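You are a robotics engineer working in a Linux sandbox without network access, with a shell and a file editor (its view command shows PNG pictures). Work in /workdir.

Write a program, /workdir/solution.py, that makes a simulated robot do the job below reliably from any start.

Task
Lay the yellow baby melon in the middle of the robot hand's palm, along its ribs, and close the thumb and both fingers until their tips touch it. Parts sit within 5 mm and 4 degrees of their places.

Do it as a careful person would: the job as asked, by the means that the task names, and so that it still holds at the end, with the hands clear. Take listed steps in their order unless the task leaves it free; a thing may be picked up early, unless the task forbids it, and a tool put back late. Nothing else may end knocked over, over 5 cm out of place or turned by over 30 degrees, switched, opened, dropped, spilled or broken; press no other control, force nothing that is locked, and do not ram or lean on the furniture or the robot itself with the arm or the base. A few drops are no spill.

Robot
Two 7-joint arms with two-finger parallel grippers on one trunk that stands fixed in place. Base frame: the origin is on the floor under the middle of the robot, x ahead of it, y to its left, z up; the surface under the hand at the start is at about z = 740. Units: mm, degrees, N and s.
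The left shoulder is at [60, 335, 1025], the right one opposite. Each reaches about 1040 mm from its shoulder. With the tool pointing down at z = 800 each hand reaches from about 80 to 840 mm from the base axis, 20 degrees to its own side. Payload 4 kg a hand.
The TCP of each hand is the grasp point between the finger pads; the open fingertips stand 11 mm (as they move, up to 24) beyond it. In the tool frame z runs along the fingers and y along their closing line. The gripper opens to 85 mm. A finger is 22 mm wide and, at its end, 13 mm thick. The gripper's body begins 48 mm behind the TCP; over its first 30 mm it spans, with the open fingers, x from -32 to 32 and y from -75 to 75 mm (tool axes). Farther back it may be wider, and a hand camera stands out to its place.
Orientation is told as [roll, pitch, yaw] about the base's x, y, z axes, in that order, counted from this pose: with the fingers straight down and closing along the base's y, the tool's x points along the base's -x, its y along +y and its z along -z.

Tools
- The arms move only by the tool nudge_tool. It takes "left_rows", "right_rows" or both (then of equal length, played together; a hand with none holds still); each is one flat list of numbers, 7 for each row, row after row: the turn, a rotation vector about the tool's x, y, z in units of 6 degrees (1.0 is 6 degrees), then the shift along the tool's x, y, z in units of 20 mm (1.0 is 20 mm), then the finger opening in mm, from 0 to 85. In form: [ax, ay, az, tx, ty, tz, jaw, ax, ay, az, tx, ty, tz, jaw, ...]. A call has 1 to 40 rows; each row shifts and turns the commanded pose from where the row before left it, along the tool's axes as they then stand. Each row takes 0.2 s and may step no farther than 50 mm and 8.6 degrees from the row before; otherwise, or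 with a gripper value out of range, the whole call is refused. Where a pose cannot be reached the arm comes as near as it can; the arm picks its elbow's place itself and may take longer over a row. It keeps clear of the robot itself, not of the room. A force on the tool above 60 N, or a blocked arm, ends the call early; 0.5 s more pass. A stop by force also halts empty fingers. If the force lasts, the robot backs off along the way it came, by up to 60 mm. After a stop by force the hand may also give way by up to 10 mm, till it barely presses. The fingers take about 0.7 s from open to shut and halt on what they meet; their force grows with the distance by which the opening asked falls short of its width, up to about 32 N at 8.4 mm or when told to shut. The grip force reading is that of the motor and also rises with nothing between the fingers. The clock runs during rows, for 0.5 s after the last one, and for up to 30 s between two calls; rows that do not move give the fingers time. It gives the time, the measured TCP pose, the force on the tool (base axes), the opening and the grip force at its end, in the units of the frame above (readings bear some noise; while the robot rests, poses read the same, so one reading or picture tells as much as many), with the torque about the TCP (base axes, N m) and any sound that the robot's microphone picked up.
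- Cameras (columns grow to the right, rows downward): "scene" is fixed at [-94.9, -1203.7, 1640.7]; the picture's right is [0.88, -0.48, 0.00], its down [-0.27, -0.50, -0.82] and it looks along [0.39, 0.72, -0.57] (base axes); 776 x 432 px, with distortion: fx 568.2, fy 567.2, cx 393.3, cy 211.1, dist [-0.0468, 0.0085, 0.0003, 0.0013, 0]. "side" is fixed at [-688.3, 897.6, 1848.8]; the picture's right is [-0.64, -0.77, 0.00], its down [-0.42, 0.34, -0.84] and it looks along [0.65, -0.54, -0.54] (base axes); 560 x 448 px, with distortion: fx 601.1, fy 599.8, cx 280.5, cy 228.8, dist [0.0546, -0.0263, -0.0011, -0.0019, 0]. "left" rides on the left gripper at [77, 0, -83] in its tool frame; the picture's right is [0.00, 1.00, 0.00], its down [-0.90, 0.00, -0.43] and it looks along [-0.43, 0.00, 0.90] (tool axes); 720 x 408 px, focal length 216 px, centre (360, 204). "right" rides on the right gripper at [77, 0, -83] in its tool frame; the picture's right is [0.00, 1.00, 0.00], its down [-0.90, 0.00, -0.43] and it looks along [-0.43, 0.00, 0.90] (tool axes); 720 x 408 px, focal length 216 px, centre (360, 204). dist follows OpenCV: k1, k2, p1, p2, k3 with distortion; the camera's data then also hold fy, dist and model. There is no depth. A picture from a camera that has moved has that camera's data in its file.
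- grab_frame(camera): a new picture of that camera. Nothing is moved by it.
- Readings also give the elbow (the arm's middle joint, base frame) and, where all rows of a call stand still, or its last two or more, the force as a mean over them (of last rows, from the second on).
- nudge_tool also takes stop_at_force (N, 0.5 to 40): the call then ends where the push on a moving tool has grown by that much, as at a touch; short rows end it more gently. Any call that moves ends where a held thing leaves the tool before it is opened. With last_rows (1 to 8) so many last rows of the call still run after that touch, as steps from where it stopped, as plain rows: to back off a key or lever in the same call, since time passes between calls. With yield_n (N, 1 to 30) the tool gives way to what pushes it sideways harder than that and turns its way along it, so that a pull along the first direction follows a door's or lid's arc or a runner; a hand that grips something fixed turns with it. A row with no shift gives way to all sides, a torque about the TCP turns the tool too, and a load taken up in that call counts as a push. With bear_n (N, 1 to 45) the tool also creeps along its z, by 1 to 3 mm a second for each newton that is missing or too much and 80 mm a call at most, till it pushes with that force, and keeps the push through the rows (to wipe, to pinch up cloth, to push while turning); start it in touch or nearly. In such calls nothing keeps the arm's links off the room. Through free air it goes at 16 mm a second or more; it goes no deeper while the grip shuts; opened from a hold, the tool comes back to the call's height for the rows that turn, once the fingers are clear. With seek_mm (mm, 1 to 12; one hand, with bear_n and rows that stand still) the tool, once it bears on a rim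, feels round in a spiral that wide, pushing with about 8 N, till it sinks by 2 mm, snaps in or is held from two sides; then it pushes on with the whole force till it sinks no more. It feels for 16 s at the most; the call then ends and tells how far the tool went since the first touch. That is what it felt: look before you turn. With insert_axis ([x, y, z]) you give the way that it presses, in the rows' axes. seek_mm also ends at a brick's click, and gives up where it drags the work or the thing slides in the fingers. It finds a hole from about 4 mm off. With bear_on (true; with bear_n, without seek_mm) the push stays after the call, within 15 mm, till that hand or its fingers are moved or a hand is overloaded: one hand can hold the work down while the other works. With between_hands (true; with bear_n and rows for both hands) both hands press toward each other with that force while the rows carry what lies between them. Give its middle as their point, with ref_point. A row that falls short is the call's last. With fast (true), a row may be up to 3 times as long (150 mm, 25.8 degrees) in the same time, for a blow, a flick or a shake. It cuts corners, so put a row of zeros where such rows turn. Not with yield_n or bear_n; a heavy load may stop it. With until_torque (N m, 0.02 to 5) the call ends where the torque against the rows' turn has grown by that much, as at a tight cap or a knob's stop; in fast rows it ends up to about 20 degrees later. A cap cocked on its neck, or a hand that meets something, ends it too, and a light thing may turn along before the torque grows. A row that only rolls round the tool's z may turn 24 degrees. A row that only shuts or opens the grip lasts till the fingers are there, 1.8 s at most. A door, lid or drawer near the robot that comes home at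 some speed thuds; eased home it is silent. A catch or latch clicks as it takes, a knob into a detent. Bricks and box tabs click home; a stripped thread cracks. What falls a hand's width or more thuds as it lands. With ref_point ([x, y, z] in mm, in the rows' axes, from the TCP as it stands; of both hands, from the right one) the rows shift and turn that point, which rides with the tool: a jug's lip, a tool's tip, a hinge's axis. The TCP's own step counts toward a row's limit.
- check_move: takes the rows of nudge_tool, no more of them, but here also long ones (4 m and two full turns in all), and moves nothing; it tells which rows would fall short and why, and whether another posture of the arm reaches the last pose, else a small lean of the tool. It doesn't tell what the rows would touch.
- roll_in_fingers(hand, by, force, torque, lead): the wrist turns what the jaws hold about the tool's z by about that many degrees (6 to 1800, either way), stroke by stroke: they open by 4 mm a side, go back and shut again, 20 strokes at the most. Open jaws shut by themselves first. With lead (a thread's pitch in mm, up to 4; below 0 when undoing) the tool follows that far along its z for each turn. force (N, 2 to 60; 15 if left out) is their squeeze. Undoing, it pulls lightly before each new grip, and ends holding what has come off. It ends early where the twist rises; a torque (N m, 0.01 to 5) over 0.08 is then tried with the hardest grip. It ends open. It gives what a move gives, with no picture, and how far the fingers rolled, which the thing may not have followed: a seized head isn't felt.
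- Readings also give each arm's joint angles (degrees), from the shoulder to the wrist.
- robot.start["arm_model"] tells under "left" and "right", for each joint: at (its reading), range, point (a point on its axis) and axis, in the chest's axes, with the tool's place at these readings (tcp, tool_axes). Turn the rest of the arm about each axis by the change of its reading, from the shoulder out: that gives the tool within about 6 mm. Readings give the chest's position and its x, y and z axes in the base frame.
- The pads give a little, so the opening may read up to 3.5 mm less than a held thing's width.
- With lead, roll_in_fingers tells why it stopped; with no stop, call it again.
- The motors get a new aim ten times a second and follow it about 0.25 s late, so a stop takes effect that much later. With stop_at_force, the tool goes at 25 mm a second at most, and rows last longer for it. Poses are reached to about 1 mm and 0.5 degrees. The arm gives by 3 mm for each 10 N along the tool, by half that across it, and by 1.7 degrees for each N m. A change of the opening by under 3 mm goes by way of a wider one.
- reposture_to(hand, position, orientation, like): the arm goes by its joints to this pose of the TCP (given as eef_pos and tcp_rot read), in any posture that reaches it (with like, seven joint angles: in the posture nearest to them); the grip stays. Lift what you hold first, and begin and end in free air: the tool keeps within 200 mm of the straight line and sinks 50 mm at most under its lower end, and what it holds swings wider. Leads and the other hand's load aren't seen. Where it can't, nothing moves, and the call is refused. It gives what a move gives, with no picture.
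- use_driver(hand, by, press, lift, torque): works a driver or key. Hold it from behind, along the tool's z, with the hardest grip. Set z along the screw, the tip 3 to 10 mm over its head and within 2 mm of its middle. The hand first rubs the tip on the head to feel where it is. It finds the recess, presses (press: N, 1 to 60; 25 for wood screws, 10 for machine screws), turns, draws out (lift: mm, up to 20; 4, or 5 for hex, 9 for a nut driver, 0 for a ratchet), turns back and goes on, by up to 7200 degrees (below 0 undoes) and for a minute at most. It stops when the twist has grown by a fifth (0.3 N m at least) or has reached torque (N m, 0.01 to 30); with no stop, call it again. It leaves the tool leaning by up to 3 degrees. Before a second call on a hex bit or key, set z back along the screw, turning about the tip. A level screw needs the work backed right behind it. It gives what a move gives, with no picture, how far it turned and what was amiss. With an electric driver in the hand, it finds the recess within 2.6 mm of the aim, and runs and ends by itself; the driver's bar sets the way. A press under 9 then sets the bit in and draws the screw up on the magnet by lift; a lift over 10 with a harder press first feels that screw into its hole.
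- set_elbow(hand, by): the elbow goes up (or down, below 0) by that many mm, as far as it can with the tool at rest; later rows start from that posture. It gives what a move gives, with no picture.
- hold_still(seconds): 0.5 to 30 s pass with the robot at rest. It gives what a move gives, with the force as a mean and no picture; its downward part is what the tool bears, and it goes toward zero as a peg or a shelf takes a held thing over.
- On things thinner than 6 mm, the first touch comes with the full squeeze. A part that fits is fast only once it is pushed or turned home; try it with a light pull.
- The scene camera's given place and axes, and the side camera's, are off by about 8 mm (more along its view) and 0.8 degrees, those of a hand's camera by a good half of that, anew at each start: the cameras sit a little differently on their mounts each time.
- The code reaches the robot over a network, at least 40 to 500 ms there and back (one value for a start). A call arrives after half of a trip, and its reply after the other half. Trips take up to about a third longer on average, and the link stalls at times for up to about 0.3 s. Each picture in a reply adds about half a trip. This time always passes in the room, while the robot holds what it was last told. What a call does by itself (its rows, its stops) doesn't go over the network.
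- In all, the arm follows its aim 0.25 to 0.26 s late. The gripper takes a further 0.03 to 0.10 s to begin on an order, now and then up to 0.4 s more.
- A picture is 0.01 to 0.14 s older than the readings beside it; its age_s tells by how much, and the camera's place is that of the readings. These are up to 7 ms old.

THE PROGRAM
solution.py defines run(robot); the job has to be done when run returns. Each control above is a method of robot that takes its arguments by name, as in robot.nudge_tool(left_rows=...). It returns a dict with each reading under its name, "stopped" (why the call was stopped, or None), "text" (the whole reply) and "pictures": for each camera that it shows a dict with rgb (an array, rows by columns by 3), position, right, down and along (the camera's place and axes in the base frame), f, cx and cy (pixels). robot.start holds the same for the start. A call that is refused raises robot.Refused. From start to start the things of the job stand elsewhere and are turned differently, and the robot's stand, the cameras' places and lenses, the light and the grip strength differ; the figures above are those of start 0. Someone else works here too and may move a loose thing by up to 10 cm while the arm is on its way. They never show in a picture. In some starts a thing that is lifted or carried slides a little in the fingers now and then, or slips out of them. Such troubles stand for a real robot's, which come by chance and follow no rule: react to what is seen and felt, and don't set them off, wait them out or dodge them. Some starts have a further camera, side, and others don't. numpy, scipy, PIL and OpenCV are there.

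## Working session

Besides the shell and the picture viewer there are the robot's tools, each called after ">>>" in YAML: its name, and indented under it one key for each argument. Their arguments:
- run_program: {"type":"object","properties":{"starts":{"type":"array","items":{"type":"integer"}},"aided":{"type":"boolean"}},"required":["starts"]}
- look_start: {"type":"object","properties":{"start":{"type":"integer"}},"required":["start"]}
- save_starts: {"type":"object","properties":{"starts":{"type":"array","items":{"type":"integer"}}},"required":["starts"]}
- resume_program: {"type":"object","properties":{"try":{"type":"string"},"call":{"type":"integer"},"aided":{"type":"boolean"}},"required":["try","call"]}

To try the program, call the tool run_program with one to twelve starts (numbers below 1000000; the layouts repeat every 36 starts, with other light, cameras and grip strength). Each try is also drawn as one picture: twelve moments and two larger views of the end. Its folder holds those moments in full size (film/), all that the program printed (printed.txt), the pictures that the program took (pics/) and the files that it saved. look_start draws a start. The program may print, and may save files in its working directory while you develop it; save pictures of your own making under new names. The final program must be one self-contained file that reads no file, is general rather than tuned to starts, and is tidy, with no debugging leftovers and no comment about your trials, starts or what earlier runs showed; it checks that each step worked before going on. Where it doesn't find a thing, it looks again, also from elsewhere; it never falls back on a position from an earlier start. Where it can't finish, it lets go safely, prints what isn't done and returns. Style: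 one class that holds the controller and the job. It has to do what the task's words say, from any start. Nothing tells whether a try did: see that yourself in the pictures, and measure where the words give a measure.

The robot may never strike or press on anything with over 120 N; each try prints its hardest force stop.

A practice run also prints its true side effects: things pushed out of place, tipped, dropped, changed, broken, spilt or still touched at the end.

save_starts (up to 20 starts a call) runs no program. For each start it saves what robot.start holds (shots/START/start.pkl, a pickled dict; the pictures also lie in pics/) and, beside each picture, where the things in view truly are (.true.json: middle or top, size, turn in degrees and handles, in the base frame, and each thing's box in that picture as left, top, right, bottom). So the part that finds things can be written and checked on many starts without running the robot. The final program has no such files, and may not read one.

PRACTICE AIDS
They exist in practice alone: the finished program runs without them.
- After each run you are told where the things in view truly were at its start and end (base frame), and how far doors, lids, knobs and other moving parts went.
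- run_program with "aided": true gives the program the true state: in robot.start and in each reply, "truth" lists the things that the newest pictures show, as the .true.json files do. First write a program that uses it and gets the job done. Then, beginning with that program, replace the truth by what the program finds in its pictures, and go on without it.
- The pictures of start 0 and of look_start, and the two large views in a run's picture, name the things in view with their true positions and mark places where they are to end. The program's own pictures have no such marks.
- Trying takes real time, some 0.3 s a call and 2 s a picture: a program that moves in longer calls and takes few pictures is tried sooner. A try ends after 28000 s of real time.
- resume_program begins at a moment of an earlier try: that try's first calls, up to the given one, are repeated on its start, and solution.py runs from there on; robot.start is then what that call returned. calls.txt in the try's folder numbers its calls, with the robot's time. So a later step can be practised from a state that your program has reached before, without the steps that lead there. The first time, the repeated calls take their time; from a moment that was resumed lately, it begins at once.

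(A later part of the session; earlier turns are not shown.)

View /workdir/v/a.png

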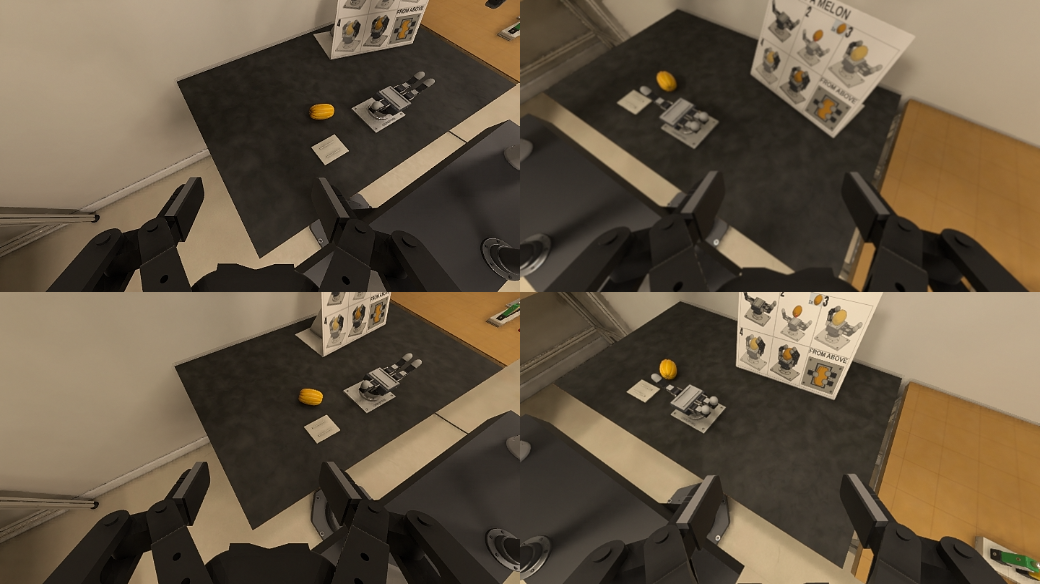

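```bash
cd /workdir && wc -l main.py && sed -n 1,330p main.py
```

```text
951 main.py
"""Lay the baby melon in the robot hand's palm, then close the thumb and both fingers on it.

Lengths are in mm and angles in degrees. A pose is (position, rotation matrix), a way is a list of
poses. The "rig" is the robot hand on its plate: its frame lies on the table under the middle of the
palm, with x along the ribs and y toward the thumb. A "digit" is its thumb or one of its fingers.
"""
from itertools import chain, product

import cv2
import numpy as np
from numpy.linalg import norm
from scipy.ndimage import map_coordinates, maximum_filter1d
from scipy.optimize import least_squares
from scipy.spatial.transform import Rotation

HANDS = ("left", "right")
UP = np.array([0.0, 0.0, 1.0])
POINTING_DOWN = np.diag([-1.0, 1.0, -1.0])
TABLE = 740.0
WIDE, READY, SHUT = 85.0, 72.0, 0.0

MELON_HALF, MELON_RADIUS, MELON_POWER = 40.2, 26.5, 1.55
PAD, PLATE = (41.5, 27.0, 83.0), (60.0, 74.0, 9.0)
SEAT = np.array([0.0, 0.0, 111.0])
DIGITS = {"thumb": (0.0, 1), "front finger": (-17.5, -1), "back finger": (17.5, -1)}
TIP_RADIUS = 12.0
TRAVEL_ROOM = 20.0
WRIST_TO_TCP = 310.0


class MelonJob:
    """Controller, perception and steps of the job."""

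    def __init__(self, robot):
        self.robot = robot
        self.state = robot.start
        self.jaw = dict.fromkeys(HANDS, WIDE)
        self.mounts = {}
        self.hand = None
        self.rig = None
        self.leaflet = None
        self.melon = None
        self.grip = None
        self.blocked = 0
        self.angles = dict.fromkeys(DIGITS, 0.0)
        self.undone = ["lay the melon in the palm"] + [f"close the {name}" for name in DIGITS]
        self.joints = robot.start["arm_model"]
        self.first_views = [self.view(name, picture) for name, picture in robot.start["pictures"].items()]

    # Geometry

    @staticmethod
    def turn(vector):
        return Rotation.from_rotvec(vector, degrees=True).as_matrix()

    @staticmethod
    def direction(azimuth, elevation=0.0):
        a, e = np.radians([azimuth, elevation])
        return np.array([np.cos(a) * np.cos(e), np.sin(a) * np.cos(e), np.sin(e)])

    def attitude(self, heading, up=UP):
        """Tool rotation with this heading whose wrist lies in the direction `up` from the TCP."""
        up = up / norm(up)
        axis = np.cross(UP, up)
        swing = axis / max(norm(axis), 1e-9) * np.degrees(np.arctan2(norm(axis), up[2]))
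        return self.turn(swing) @ self.turn(heading * UP) @ POINTING_DOWN

    def heading(self, rotation):
        twist = self.attitude(0, -rotation[:, 2]).T @ rotation
        return np.degrees(np.arctan2(twist[0, 1], twist[0, 0]))

    def to_world(self, place, points):
        return place[:3] + np.asarray(points) @ self.turn(place[3] * UP).T

    def to_local(self, place, points):
        return (points - place[:3]) @ self.turn(place[3] * UP)

    def digit(self, name, angle):
        """Pivot, knuckle and middle of the tip in the rig's frame."""
        x, side = DIGITS[name]
        pivot = np.array([x, side * 46.0, 76.0])
        knuckle = pivot + 41 * self.direction(side * 90, angle)
        return pivot, knuckle, knuckle + 38 * self.direction(side * 90, angle + 60)

    @staticmethod
    def box_distance(points, low, high):
        excess = np.maximum(np.array(low) - points, points - np.array(high))
        return norm(np.maximum(excess, 0), axis=-1) + np.minimum(excess.max(-1), 0)

    @staticmethod
    def rod_distance(points, a, b, radius):
        along = np.clip((points - a) @ (b - a) / ((b - a) @ (b - a)), 0, 1)
        return norm(points - a - along[..., None] * (b - a), axis=-1) - radius

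    def rig_distance(self, points):
        """Distance to the rig of points in its frame."""
        boxes = [((-60, -74, 0), PLATE), ((-38, -38, 0), (38, 38, 55)), ((-44, -31, 55), (44, 31, 83))]
        rods = []
        for name, angle in self.angles.items():
            pivot, knuckle, tip = self.digit(name, angle)
            boxes.append((pivot - [14, 14, 12], pivot + [14, 14, 11]))
            rods += [(pivot, knuckle, 13), (knuckle, tip, 13)]
        return np.min([self.box_distance(points, *box) for box in boxes]
                      + [self.rod_distance(points, *rod) for rod in rods], axis=0)

    def leaflet_distance(self, points):
        """Distance to the leaning leaflet, less a margin for its rough place."""
        if self.leaflet is None:
            return np.full(points.shape[:-1], np.inf)
        x, y, z = np.moveaxis(self.to_local(self.leaflet, points), -1, 0)
        return np.max([abs(x) - 210, z - 265, y - 97, 0.45 * z - 0.89 * (y + 96)], axis=0) - 15

    @staticmethod
    def gripper_balls(opening):
        """Balls (x, y, z, radius) in the tool frame that cover the gripper, its camera and the wrist."""
        y = opening / 2 + 7.5
        z = np.sqrt(57.5 ** 2 - (y - 13.2) ** 2) - 77.5
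        links = [((y - 1, z + 4), (y - 1, z + 38), 5, 6.5), ((y, z), (y + 18, z - 6.5), 6, 8),
                 ((y, z), (13, -77.5), 13, 7), ((69, -36), (69, -92), 6, 8)]
        balls = [(i * x, j * a, b, radius) for start, end, x, radius in links
                 for a, b in np.linspace(start, end, 6) for i in (-1, 1) for j in (-1, 1)]
        balls += [(0, 0, back, 46) for back in range(-92, -340, -30)]
        return np.array(balls + [(85, 0, -103, 32), (-45, 0, -88, 22), (55, 0, -175, 48)])

    def rooms(self, poses, balls, around_melon=False):
        """For each pose, the least room that the balls leave to the table and what stands on it."""
        points = np.array([position + balls[:, :3] @ rotation.T for position, rotation in poses])
        distances = [points[..., 2] - TABLE, self.leaflet_distance(points)]
        if self.rig is not None:
            distances.append(self.rig_distance(self.to_local(self.rig, points)))
        if around_melon and self.melon is not None:
            centre, axis = self.melon
            distances.append(self.rod_distance(points, centre - 14 * axis, centre + 14 * axis, 28))
        return (np.min(distances, axis=0) - balls[:, 3]).min(1)

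    def clearance(self, way, balls, around_melon=False):
        return self.rooms(way[:1] + self.steps(way[0], way[1:], 10, 4), balls, around_melon).min()

    @staticmethod
    def melon_balls(centre, axis):
        return np.array([[*(centre + along * axis), MELON_RADIUS] for along in (-14, 0, 14)])

    def tool_balls(self, hand):
        balls = self.gripper_balls(self.state[f"{hand}_opening"])
        if self.grip is not None and hand == self.hand:
            return np.vstack([balls, self.melon_balls(*self.grip["melon"])])
        return balls

    # Motion

    def pose(self, hand):
        angles = Rotation.from_euler("xyz", self.state[f"{hand}_tcp_rot"], degrees=True)
        return np.array(self.state[f"{hand}_eef_pos"], float), angles.as_matrix() @ POINTING_DOWN

    def shoulder(self, hand):
        return np.array(self.state["chest position"]) + self.joints[hand]["point"][1]

    def bearing(self, hand, point):
        x, y, _ = point - self.shoulder(hand)
        return np.degrees(np.arctan2(y, x))

    @staticmethod
    def wrist(pose):
        return pose[0] - WRIST_TO_TCP * pose[1][:, 2]

    def wrist_twist(self, hand, pose):
        """The wrist's turn out of the middle of its range at this pose."""
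        return (self.heading(pose[1]) - self.bearing(hand, self.wrist(pose))) % 360 - 180

    def stretch(self, hand, pose):
        """The distance from shoulder to wrist at this pose."""
        return norm(self.wrist(pose) - self.shoulder(hand))

    def comfortable(self, hand, way):
        """Whether the way keeps wrist and elbow away from the ends of their ranges."""
        return abs(self.wrist_twist(hand, way[0])) <= 160 and all(280 < self.stretch(hand, pose) < 730 for pose in way)

    def steps(self, start, way, step, sweep):
        """The way, cut into shifts of at most `step` and turns of at most `sweep`."""
        poses = []
        for (p, a), (q, b) in zip([start] + way, way):
            vector = Rotation.from_matrix(a.T @ b).as_rotvec(degrees=True)
            count = int(np.ceil(max(1, norm(q - p) / step, norm(vector) / sweep)))
            poses += [(p + (q - p) * k / count, a @ self.turn(vector * k / count)) for k in range(1, count + 1)]
        return poses

    def rows(self, hand, start, poses):
        return [[*(Rotation.from_matrix(a.T @ b).as_rotvec(degrees=True) / 6), *(a.T @ (q - p) / 20), self.jaw[hand]]
                for (p, a), (q, b) in zip([start] + poses, poses)]

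    def play(self, hand, rows, **guards):
        """Run the rows; False if they were stopped."""
        for first in range(0, len(rows), 40):
            flat = [float(number) for row in rows[first:first + 40] for number in row]
            self.state = self.robot.nudge_tool(**{f"{hand}_rows": flat}, **guards)
            if self.state["stopped"]:
                return False
        return True

    def move(self, hand, way, step=30.0, start=None, still=0, **guards):
        """Follow the way; True if the tool arrived at its end."""
        start = start or self.pose(hand)
        rows = self.rows(hand, start, self.steps(start, way, step, 8))
        if not self.play(hand, rows + [[0] * 6 + [self.jaw[hand]]] * still, **guards):
            return False
        position, rotation = self.pose(hand)
        error = np.degrees(Rotation.from_matrix(rotation.T @ way[-1][1]).magnitude())
        return norm(position - way[-1][0]) < 10 and error < 4

    def set_jaw(self, hand, opening):
        if opening != self.jaw[hand]:
            self.jaw[hand] = opening
            self.play(hand, [[0] * 6 + [opening]] * 4)

    def reachable(self, hand, way):
        start = self.pose(hand)
        samples = way[::-(len(way) // 20 + 1)][::-1]
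        rows = self.rows(hand, start, self.steps(start, samples, 500, 60))
        reply = self.robot.check_move(**{f"{hand}_rows": [float(number) for row in rows for number in row]})
        return "would fall short" not in reply["text"]

    def route(self, hand, goal, height):
        """A way to the goal that crosses no lower than `height` and turns the wrist within its range."""
        start = self.pose(hand)
        ends = [np.r_[position[:2], max(position[2], TABLE + height)] for position, _ in (start, goal)]
        ups = [-start[1][:, 2], -goal[1][:, 2]]
        model = self.joints[hand]
        sense = -np.sign(np.dot(model["axis"][6], model["tool_axes"][2]))
        first, last = self.heading(start[1]), self.heading(goal[1])
        swing = (self.wrist_twist(hand, goal) - sense * self.state[f"{hand}_joint angles"][6]
                 + self.bearing(hand, self.wrist(goal)) - self.bearing(hand, self.wrist(start)))
        last += 360 * round((first + swing - last) / 360)
        shares = np.linspace(0, 1, 2 + int(abs(last - first) / 45))
        return [(ends[0] + k * (ends[1] - ends[0]),
                 self.attitude(first + k * (last - first), ups[0] + k * (ups[1] - ups[0]))) for k in shares] + [goal]

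    def low_route(self, hand, goal):
        """A way to the goal that keeps a held thing low and rises only for what stands in between."""
        start, balls = self.pose(hand), self.tool_balls(hand)
        line = self.steps(start, self.route(hand, goal, 0), 18, 7)
        heights = [self.from_above((np.r_[position[:2], TABLE], rotation), balls)[0][2] for position, rotation in line]
        heights = maximum_filter1d(np.maximum(heights, min(start[0][2], goal[0][2])), 3)
        heights = np.minimum(np.maximum.accumulate(heights), np.maximum.accumulate(heights[::-1])[::-1])
        return [(np.r_[position[:2], z], rotation) for (position, rotation), z in zip(line, heights)] + [goal]

    def travel(self, hand, ways):
        """Go to the beginning of the first way that is free and within reach, and return that way."""
        balls = self.tool_balls(hand)
        here = [self.pose(hand)]
        room = min(TRAVEL_ROOM, self.clearance(here, balls, True) - 1)
        for way in ways:
            if not self.comfortable(hand, way):
                continue
            paths = [self.route(hand, way[0], height) for height in (0, 200, 240, 330)]
            if self.grip is not None:
                paths.insert(0, self.low_route(hand, way[0]))
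            path = next((path for path in paths if self.clearance(here + path, balls, True) > room), None)
            if path and self.reachable(hand, path + way[1:]):
                if self.move(hand, path, step=35 if self.grip is None else 20):
                    return way
                if self.state["stopped"]:
                    return None
                here = [self.pose(hand)]
        return None

    def from_above(self, pose, balls, least=0.0):
        """The pose, raised by at least `least`, over which there is room to travel at any height."""
        poses = [(pose[0] + rise * UP, pose[1]) for rise in np.arange(least, 400, 6)]
        tight = np.flatnonzero(self.rooms(poses[:-1], balls, True) < TRAVEL_ROOM + 3)
        return poses[tight.max(initial=-1) + 1]

    def parking_pose(self, hand):
        shoulder = self.shoulder(hand)
        position = np.array([340.0, shoulder[1] + np.sign(shoulder[1]) * 140, TABLE + 360])
        return position, self.attitude(self.bearing(hand, position) + 180)

    def park(self, hand):
        goal = self.parking_pose(hand)
        if norm(self.pose(hand)[0] - goal[0]) > 20 and not self.travel(hand, [[goal]]):
            raise RuntimeError(f"the {hand} arm could not move out of the way")

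    def make_room(self, hand):
        """Park the arm that is not to work."""
        self.park(HANDS[1 - HANDS.index(hand)])

    def unwind(self, hand):
        """Bring the arm to its parking place with the elbow up and the wrist in the middle of its range."""
        position, rotation = self.pose(hand)
        self.move(hand, [(np.r_[min(position[0], 420), position[1], TABLE + 360], rotation)])
        position, rotation = self.parking_pose(hand)
        angles = Rotation.from_matrix(rotation @ POINTING_DOWN).as_euler("xyz", degrees=True)
        like = [self.bearing(hand, position) * self.joints[hand]["axis"][0][2], 0, 0, 95, 0, 85, 0]
        try:
            self.state = self.robot.reposture_to(hand=hand, position=position.tolist(), orientation=angles.tolist(),
                                                 like=[float(angle) for angle in like])
        except self.robot.Refused:
            self.park(hand)

    def strain(self, hand, *points):
        """How far the worst of the points is from the distance at which this arm works best."""
        return max(abs(norm((point - self.shoulder(hand))[:2]) - 470) for point in points)

    def better_hand(self, *points):
        return min(HANDS, key=lambda hand: self.strain(hand, *points))

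    # Pictures

    def view(self, name, picture):
        """A picture with its camera, the last row that the gripper leaves free and the table's colour."""
        view = {"name": name, "rgb": picture["rgb"].astype(np.float32), "origin": np.array(picture["position"], float),
                "axes": np.array([picture["right"], picture["down"], picture["along"]], float).T,
                "f": picture["f"], "middle": np.array([picture["cx"], picture["cy"]]) - 0.5,
                "last row": picture["rgb"].shape[0] - 2}
        if name in HANDS:
            position, rotation = self.pose(name)
            view["last row"] = self.project(view, position + rotation @ [12, 0, 16], np.zeros(6))[1]
        pixels = self.project(view, np.mgrid[260:720:15, -450:450:15, TABLE:TABLE + 1].reshape(3, -1).T)
        columns, rows = np.rint(pixels[self.inside(view, pixels)]).astype(int).T
        colours = view["rgb"][rows, columns] if len(rows) > 20 else view["rgb"][::8, ::8].reshape(-1, 3)
        view["table"] = np.median(colours[colours[:, 0] <= np.percentile(colours[:, 0], 70)], axis=0)
        return view

    def look(self, hand):
        return self.view(hand, self.robot.grab_frame(camera=hand)["pictures"][hand])

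    def camera(self, view, mount=None):
        """Place and axes of the camera, corrected by how it sits on its mount."""
        if mount is None:
            mount = self.mounts.get(view["name"], np.zeros(6))
        return view["origin"] + view["axes"] @ mount[3:], view["axes"] @ self.turn(mount[:3])
```

```bash
cd /workdir && sed -n 330,660p main.py
```

```text
        return view["origin"] + view["axes"] @ mount[3:], view["axes"] @ self.turn(mount[:3])

    def project(self, view, points, mount=None):
        origin, axes = self.camera(view, mount)
        seen = (points - origin) @ axes
        return view["f"] * seen[..., :2] / np.maximum(seen[..., 2:], 1e-3) + view["middle"]

    @staticmethod
    def inside(view, pixels):
        return ((pixels > 1) & (pixels < [view["rgb"].shape[1] - 2, view["last row"]])).all(-1)

    @staticmethod
    def sample(image, pixels):
        return map_coordinates(image, [pixels[..., 1], pixels[..., 0]], order=1, mode="nearest")

    def look_around(self, hand, target):
        """Pictures of the target from above and from two sides."""
        self.make_room(hand)
        self.set_jaw(hand, WIDE)
        bearing = self.bearing(hand, target)
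        views = []
        for side in (-1, 0, 1) if self.wrist_twist(hand, self.pose(hand)) < 0 else (1, 0, -1):
            heading = bearing + 180 + 85 * side
            ways = []
            for back, distance in product((0.2, 0.45, -0.15, 0.75, -0.45), (150, 190, 250)):
                up = UP - back * self.direction(bearing) + (-0.22 if side else 0.25) * self.direction(heading)
                ways.append([(target + distance * up / norm(up), self.attitude(heading, up))])
            if self.travel(hand, ways):
                views.append(self.look(hand))
        return views

    def overview(self, hand):
        """Add a picture across the whole table, taken from the parking place, to the first ones."""
        position, rotation = self.parking_pose(hand)
        azimuths = -np.sign(position[1]) * np.array([30, 45, 15])
        ways = [[(position, self.attitude(azimuth + 180, self.direction(azimuth + 180, elevation)))]
                for elevation, azimuth in product((40, 55), azimuths)]
        if self.travel(hand, ways):
            self.first_views.append(self.look(hand))
            self.travel(hand, [[(position, rotation)]])

    def survey(self):
        """Yield pictures of the table, strip by strip."""
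        for y, x in product((100, 350, -150, -400), (400, 550)):
            spot = np.array([x, y, TABLE + 330.0])
            hand = self.better_hand(spot)
            self.make_room(hand)
            self.set_jaw(hand, WIDE)
            if self.travel(hand, [[(spot, self.attitude(heading))] for heading in (90, 270)]):
                yield self.look(hand)

    def search(self, views, bright, dark, xs, ys, yaws):
        """Score and place at which a pattern of bright and dark points fits best. A miss counts more than a hit."""
        pattern = np.array(bright + dark, float)
        weights = np.r_[np.full(len(bright), 0.5 / len(bright)), np.full(len(dark), -0.5 / len(dark))]
        grid = np.array(list(product(xs, ys, [TABLE])))
        images = [cv2.GaussianBlur(np.clip(np.log((view["rgb"][..., 2] + 5) / (view["table"][2] + 5)) / 0.35 - 1.2,
                                           -1, 1), (0, 0), 2) for view in views]
        scores = np.zeros((len(yaws), len(grid)))
        for (k, yaw), (view, image) in product(enumerate(yaws), zip(views, images)):
            pixels = self.project(view, grid[:, None] + pattern @ self.turn(yaw * UP).T)
            seen = self.inside(view, pixels)
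            pixels = np.rint(pixels * seen[..., None]).astype(int)
            scores[k] += (image[pixels[..., 1], pixels[..., 0]] * seen) @ weights - 0.45 * seen @ abs(weights)
        k, cell = np.unravel_index(scores.argmax(), scores.shape)
        return scores.max(), np.r_[grid[cell], yaws[k]]

    # The leaflet and the rig

    def find_leaflet(self):
        """Note where the leaflet stands, so that the arms keep clear of it."""
        bright = [(x, -96 + z / 2, z) for x in (-195, -100, 0, 100, 195) for z in (15, 15, 125, 240)]
        dark = [(x, y, 0) for x in (-190, -95, 0, 95, 190) for y in (-115, -150)]
        dark += [(x, -96 + z / 2, z) for x in (-232, 232) for z in (0, 20, 40)]
        score, place = self.search(self.first_views, bright, dark, np.arange(300, 1000, 15), np.arange(-750, 750, 15),
                                   np.arange(-180, 1, 6))
        self.leaflet = place if score > 0.3 else None

    def rig_pattern(self):
        bright = [(x, y, PAD[2]) for x in (-32, 0, 32) for y in (-19, 0, 19)]
        bright += [(x, y, PLATE[2]) for x in (-50, 50) for y in (-64, 64)]
        dark = [(x, y, 0) for x in (-78, 78) for y in (-60, 0, 60)] + [(x, y, 0) for x in (-50, 50) for y in (-95, 95)]
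        dark += [(-23, 105, 110), (23, 105, 110), (-41, -105, 110), (41, -105, 110)]
        for x, side in DIGITS.values():
            bright += [(x, side * 71, 86)] + [(x, side * 105, 112)] * 2
            dark += [(x, side * 48, 86), (x, side * 90, 93), (x, side * 130, 110)]
        return bright, dark

    def rig_edges(self, view, rig, mount, slack):
        """Points on the outlines of pad and plate, with the pixels and normals of their edges in the picture."""
        outline = []
        for (x, y, z), side, k in product((PAD, PLATE), (-1, 1), np.linspace(-0.88, 0.88, 16)):
            outline += [(side * x, k * y, z, side, 0, 0), (k * x, side * y, z, 0, side, 0)]
        points, outward = np.hsplit(np.array(outline), 2)
        rays = self.to_local(rig, self.camera(view, mount)[0]) - points
        rays /= norm(rays, axis=1, keepdims=True)
        unhidden = self.rig_distance(points[:, None] + rays[:, None] * np.arange(10, 160, 5.0)[:, None]).min(1) > 2
        pixels, along, beyond = (self.project(view, self.to_world(rig, points + offset), mount)
                                 for offset in (0, np.cross(outward, UP), outward))
        normals = (along - pixels)[:, ::-1] * [1, -1]
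        normals *= (np.sign(np.sum(normals * (beyond - pixels), axis=1)) / norm(normals, axis=1))[:, None]
        seen = unhidden & self.inside(view, pixels)
        points, pixels, normals = points[seen], pixels[seen], normals[seen]

        offsets = np.arange(-26, 26.01, 0.125)
        grey = cv2.GaussianBlur(view["rgb"].min(2), (0, 0), 0.7)
        profiles = self.sample(grey, pixels[:, None] + offsets[:, None] * normals[:, None])
        falls, offsets = profiles[:, :-16] - profiles[:, 16:], offsets[8:-8]
        contrast = falls / (profiles[:, :-16] + 10)
        each = np.arange(len(points))
        shifts = np.array(list(product(range(-slack, slack + 1), repeat=2))) @ normals.T
        shift = shifts[np.maximum(contrast, 0)[each, np.searchsorted(offsets, shifts)].sum(1).argmax()]
        away = abs(offsets - shift[:, None])
        best = np.where(away < 3, falls, -np.inf).argmax(1)
        found = (contrast[each, best] > 0.18) & (away[each, best] < 2.8)
        return points[found], (pixels + offsets[best, None] * normals)[found], normals[found], len(points)

    def fit_rig(self, views, rig):
        """Rig and camera mount that agree with the edges, and the share of the outline that they explain."""
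        values = np.r_[rig, np.zeros(8)]
        for slack, scale in ((14, 1.5), (6, 0.7), (0, 0.4), (0, 0.4)):
            edges = [self.rig_edges(view, values[:4], values[4:10], slack) for view in views]

            def misses(x):
                return np.concatenate([
                    np.sum((self.project(view, self.to_world(x[:4], points), x[4:10]) - pixels) * normals, axis=1)
                    + np.where(points[:, 2] > PLATE[2], x[10], x[11])
                    for view, (points, pixels, normals, _) in zip(views, edges)])

            def residuals(x):
                miss = misses(x) / scale
                expected = np.r_[x[4:7] / 0.4, x[7:10] / 5, (x[2] - TABLE) / 2.5, x[10:] / 0.6]
                return np.r_[0.3 * miss / (1 + miss ** 2) ** 0.25, expected]

            values = least_squares(residuals, values).x
        return values[:4], values[4:10], (abs(misses(values)) < 0.8).sum() / max(1, sum(edge[3] for edge in edges))

    def measure_rig(self, hand, flips=(0,)):
        """Measure the rig from close by, and with it how this hand's camera sits."""
        views = self.look_around(hand, self.to_world(self.rig, [0, 0, PAD[2]]))
        if len(views) < 2:
            return False
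        x, y, _, yaw = self.rig
        near = np.arange(-18, 19, 3)
        yaws = [yaw + flip + step for flip in flips for step in range(-12, 13)]
        rig, mount, share = self.fit_rig(views, self.search(views, *self.rig_pattern(), x + near, y + near, yaws)[1])
        if share > 0.6:
            self.rig, self.mounts[hand] = rig, mount
        return share > 0.6

    def calibrated(self, hand):
        return hand in self.mounts or self.measure_rig(hand)

    def spot_rig(self, view):
        return self.search([view], *self.rig_pattern(), np.arange(200, 760, 10), np.arange(-500, 510, 10),
                           np.arange(-180, 180, 10))

    def find_rig(self):
        """Measure the rig where the first pictures show it best, or else where a survey of the table does."""
        spots = [spot for view in self.first_views for spot in self.sightings(view)]
        melon = [min(spots, key=lambda spot: spot[0])[1]] if spots else []
        first = sorted((self.spot_rig(view) for view in self.first_views if view["name"] in HANDS),
                       key=lambda found: -found[0])
        for score, rig in chain(first[:2], map(self.spot_rig, self.survey())):
            if score > 0.15:
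                self.rig = rig
                self.hand = self.better_hand(rig[:3], *melon)
                if self.measure_rig(self.hand, (0, 180)):
                    return
        raise RuntimeError("the robot hand was not found")

    def digit_angle(self, views, name):
        """The angle at which the digit's round tip stands out best in the pictures."""
        angles = np.arange(0, 96.1, 0.5)
        _, knuckles, tips = np.moveaxis([self.digit(name, angle) for angle in angles], 1, 0)
        knuckles, tips = self.to_world(self.rig, knuckles), self.to_world(self.rig, tips)
        arc = np.radians(np.arange(-80, 81, 10))[:, None, None]
        scores = np.zeros(len(angles))
        for view in views:
            rays = tips - self.camera(view)[0]
            across = np.cross(rays, tips - knuckles)
            ahead = np.cross(across, rays)
            rim = (np.cos(arc) * ahead / norm(ahead, axis=1, keepdims=True)
                   + np.sin(arc) * across / norm(across, axis=1, keepdims=True))
            blue = np.log(cv2.GaussianBlur(view["rgb"][..., 2], (0, 0), 0.8) + 20)
            within, beyond = (self.sample(blue, self.project(view, tips + rim * (TIP_RADIUS + d))) for d in (-2, 2))
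            scores += np.clip(within - beyond, -0.2, 0.7).mean(0)
        angle = angles[scores.argmax()]
        return angle if angle > 20 else 0.0

    # The melon

    @staticmethod
    def yellow_blobs(view):
        """How yellow each pixel is, and the labels, boxes and middles of the clearly yellow patches."""
        red, green, blue = np.moveaxis(cv2.GaussianBlur(view["rgb"], (0, 0), 0.6), -1, 0)
        yellow = np.maximum(red - blue * float((view["table"][0] + 1) / (view["table"][2] + 1)), 0)
        mask = (yellow > 0.5 * red + 8) & (green > 0.45 * red) & (red > 1.3 * view["table"][0])
        mask = cv2.morphologyEx(mask.astype(np.uint8), cv2.MORPH_OPEN, np.ones((3, 3)))
        return (yellow, *cv2.connectedComponentsWithStats(mask)[1:])

    def sightings(self, view):
        """Yellow patches of the melon's size, as (doubt, place). A bright surround, as in print, raises doubt."""
        _, labels, boxes, middles = self.yellow_blobs(view)
        origin, axes = self.camera(view)
        spots = []
        for label in range(1, len(boxes)):
            ray = np.r_[(middles[label] - view["middle"]) / view["f"], 1]
            distance = view["f"] * np.sqrt(3400 * norm(ray) ** 3 / boxes[label, 4])
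            ray = axes @ ray / norm(ray)
            to_table = (TABLE + MELON_RADIUS - origin[2]) / min(ray[2], -0.1)
            spot = origin + ray * min(distance, to_table)
            on_rig = self.rig is not None and self.rig_distance(self.to_local(self.rig, spot)) < 50
            if not on_rig:
                spot = origin + ray * to_table
            within_reach = spot[0] > 150 and min(norm(spot - self.shoulder(hand)) for hand in HANDS) < 900
            behind_leaflet = self.leaflet_distance(np.linspace(origin, spot, 60)).min() < -12
            if 0.75 < distance / norm(spot - origin) < 1.9 and within_reach and not behind_leaflet:
                patch = (labels == label).astype(np.uint8)
                surround = cv2.dilate(patch, np.ones((15, 15))) > cv2.dilate(patch, np.ones((7, 7)))
                bright = (view["rgb"][surround][:, 0] > 1.7 * view["table"][0]).mean()
                spots.append((bright + norm(spot - origin) / 10000, spot))
        return spots

    def tangent_planes(self, view, spot):
        """Planes (normal, offset) through the camera that graze the yellow outline around the spot."""
        yellow, labels, boxes, middles = self.yellow_blobs(view)
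        origin, axes = self.camera(view)
        size = view["f"] * 50 / norm(spot - origin)
        near = (norm(middles - self.project(view, spot), axis=1) < size) & (boxes[:, 4] > 0.02 * size ** 2)
        mask = (near[labels] & (labels > 0)).astype(np.uint8)
        if not mask.any():
            return np.zeros((0, 4))
        level = cv2.dilate(yellow * mask, np.ones((5, 5)))
        share = np.where(level > 0, yellow / np.maximum(level, 1), 0).astype(np.float32)
        rows, columns = np.nonzero(cv2.resize(share, None, fx=3, fy=3) > 0.5)
        pixels = (np.c_[columns, rows] - 1) / 3 - view["middle"]
        outward = np.array([self.direction(angle)[:2] for angle in range(0, 360, 10)])
        normals = np.c_[outward, -(pixels @ outward.T).max(0) / view["f"]] @ axes.T
        normals /= norm(normals, axis=1, keepdims=True)
        return np.c_[normals, normals @ origin]

    @staticmethod
    def melon_reach(normals, axis):
        """How far the melon reaches from its middle in these directions."""
        along = np.minimum(abs(normals @ axis), 1)
        return ((MELON_HALF * along) ** MELON_POWER
                + (MELON_RADIUS * np.sqrt(1 - along ** 2)) ** MELON_POWER) ** (1 / MELON_POWER)

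    def shortfall(self, planes, centre, axis):
        """How far the outline stays inside that of a melon in this place."""
        return planes[:, :3] @ centre + self.melon_reach(planes[:, :3], axis) - planes[:, 3]

    def fit_melon(self, views, spot):
        """Middle and axis of the melon near the spot, or None."""
        planes = np.vstack([self.tangent_planes(view, spot) for view in views])
        if len(planes) < 72:
            return None

        def residuals(x):
            miss = self.shortfall(planes, x[:3], self.direction(*x[3:])) / 0.7
            hidden = np.sqrt(np.log1p(miss ** 2))
            return np.r_[np.where(miss > 0, hidden, miss / (1 + miss ** 2) ** 0.25), np.arctan(x[4] / 10) * 3]

        starts = [(yaw, 0) for yaw in range(0, 360, 60)] + [(0, 80)]
        best = min((least_squares(residuals, np.r_[spot, start]) for start in starts), key=lambda fit: fit.cost).x
        centre, axis = best[:3], self.direction(*best[3:])
        if (abs(self.shortfall(planes, centre, axis)) < 1.4).mean() < 0.6 or centre[2] < TABLE + MELON_RADIUS - 10:
            return None
        return centre, axis if abs(axis[2]) > 0.12 else self.direction(best[3])

    def measure_melon(self, spot):
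        """Look at the spot from close by and follow the melon till it is measured; False if it is not there."""
        for _ in range(4):
            hand = self.better_hand(spot, self.rig[:3])
            if self.strain(self.hand, spot) > 200 and self.calibrated(hand):
                self.hand = hand
            views = self.look_around(self.hand, spot)
            spots = [place for view in views[::-1] for _, place in self.sightings(view)]
            if not spots:
                return False
            nearest = min(norm(place - spot) for place in spots)
            seen = next(place for place in spots if norm(place - spot) < nearest + 100)
            self.melon = self.fit_melon(views, seen)
            if self.melon is not None and norm(self.melon[0] - spot) < 40:
                if self.in_palm():
                    self.angles = {name: self.digit_angle(views, name) for name in DIGITS}
                return True
            spot = seen if self.melon is None else self.melon[0]
        return False

    def find_melon(self, views, hint=None):
        """Measure the melon: first at the hint, then where the pictures or a survey of the table show it."""
        if hint is not None and self.measure_melon(hint):
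            return
        for group in chain([views], ([view] for view in self.survey())):
            spots = sorted((spot for view in group for spot in self.sightings(view)), key=lambda spot: spot[0])
            if any(self.measure_melon(place) for doubt, place in spots[:2] if doubt < 0.9):
                return
        raise RuntimeError("the melon was not found")

    def still_there(self):
        """Whether a new picture shows the melon where it was measured: a shift shows on two opposite sides."""
        misses = self.shortfall(self.tangent_planes(self.look(self.hand), self.melon[0]), *self.melon)
        if len(misses) == 0:
            return False
        return np.minimum(-misses, np.roll(misses, len(misses) // 2)).max() < 3.5 and abs(np.median(misses)) < 3.5

    def in_palm(self):
        return norm(self.to_local(self.rig, self.melon[0]) - SEAT) < 25

    def seated(self, shift, turn):
        """Whether the melon lies in the middle of the palm and along the ribs, within these limits."""
        centre, axis = self.melon
        x, y, z = self.to_local(self.rig, centre) - SEAT
        along, across, rise = abs(axis @ self.turn(self.rig[3] * UP))
        return np.hypot(x, y) < shift and abs(z) < 6 and np.degrees(np.arctan2(across, along)) < turn and rise < 0.17

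    def gap(self, name):
        """The distance between the digit's tip and the melon."""
        centre, axis = self.melon
        tip = self.to_world(self.rig, self.digit(name, self.angles[name])[2])
        normals = np.array([self.direction(a, e) for a in range(0, 360, 4) for e in range(-20, 90, 3)])
        return (normals @ (tip - centre) - self.melon_reach(normals, axis)).max() - TIP_RADIUS

    # Laying the melon

    def palm_poses(self, centre, axis):
        """The two poses that put a melon, held like this in the tool frame, in its place."""
        held = np.column_stack([axis, [0, 1, 0], np.cross(axis, [0, 1, 0])])
        held *= [1, 1, 1] if held[2, 2] < 0 else [-1, 1, -1]
```

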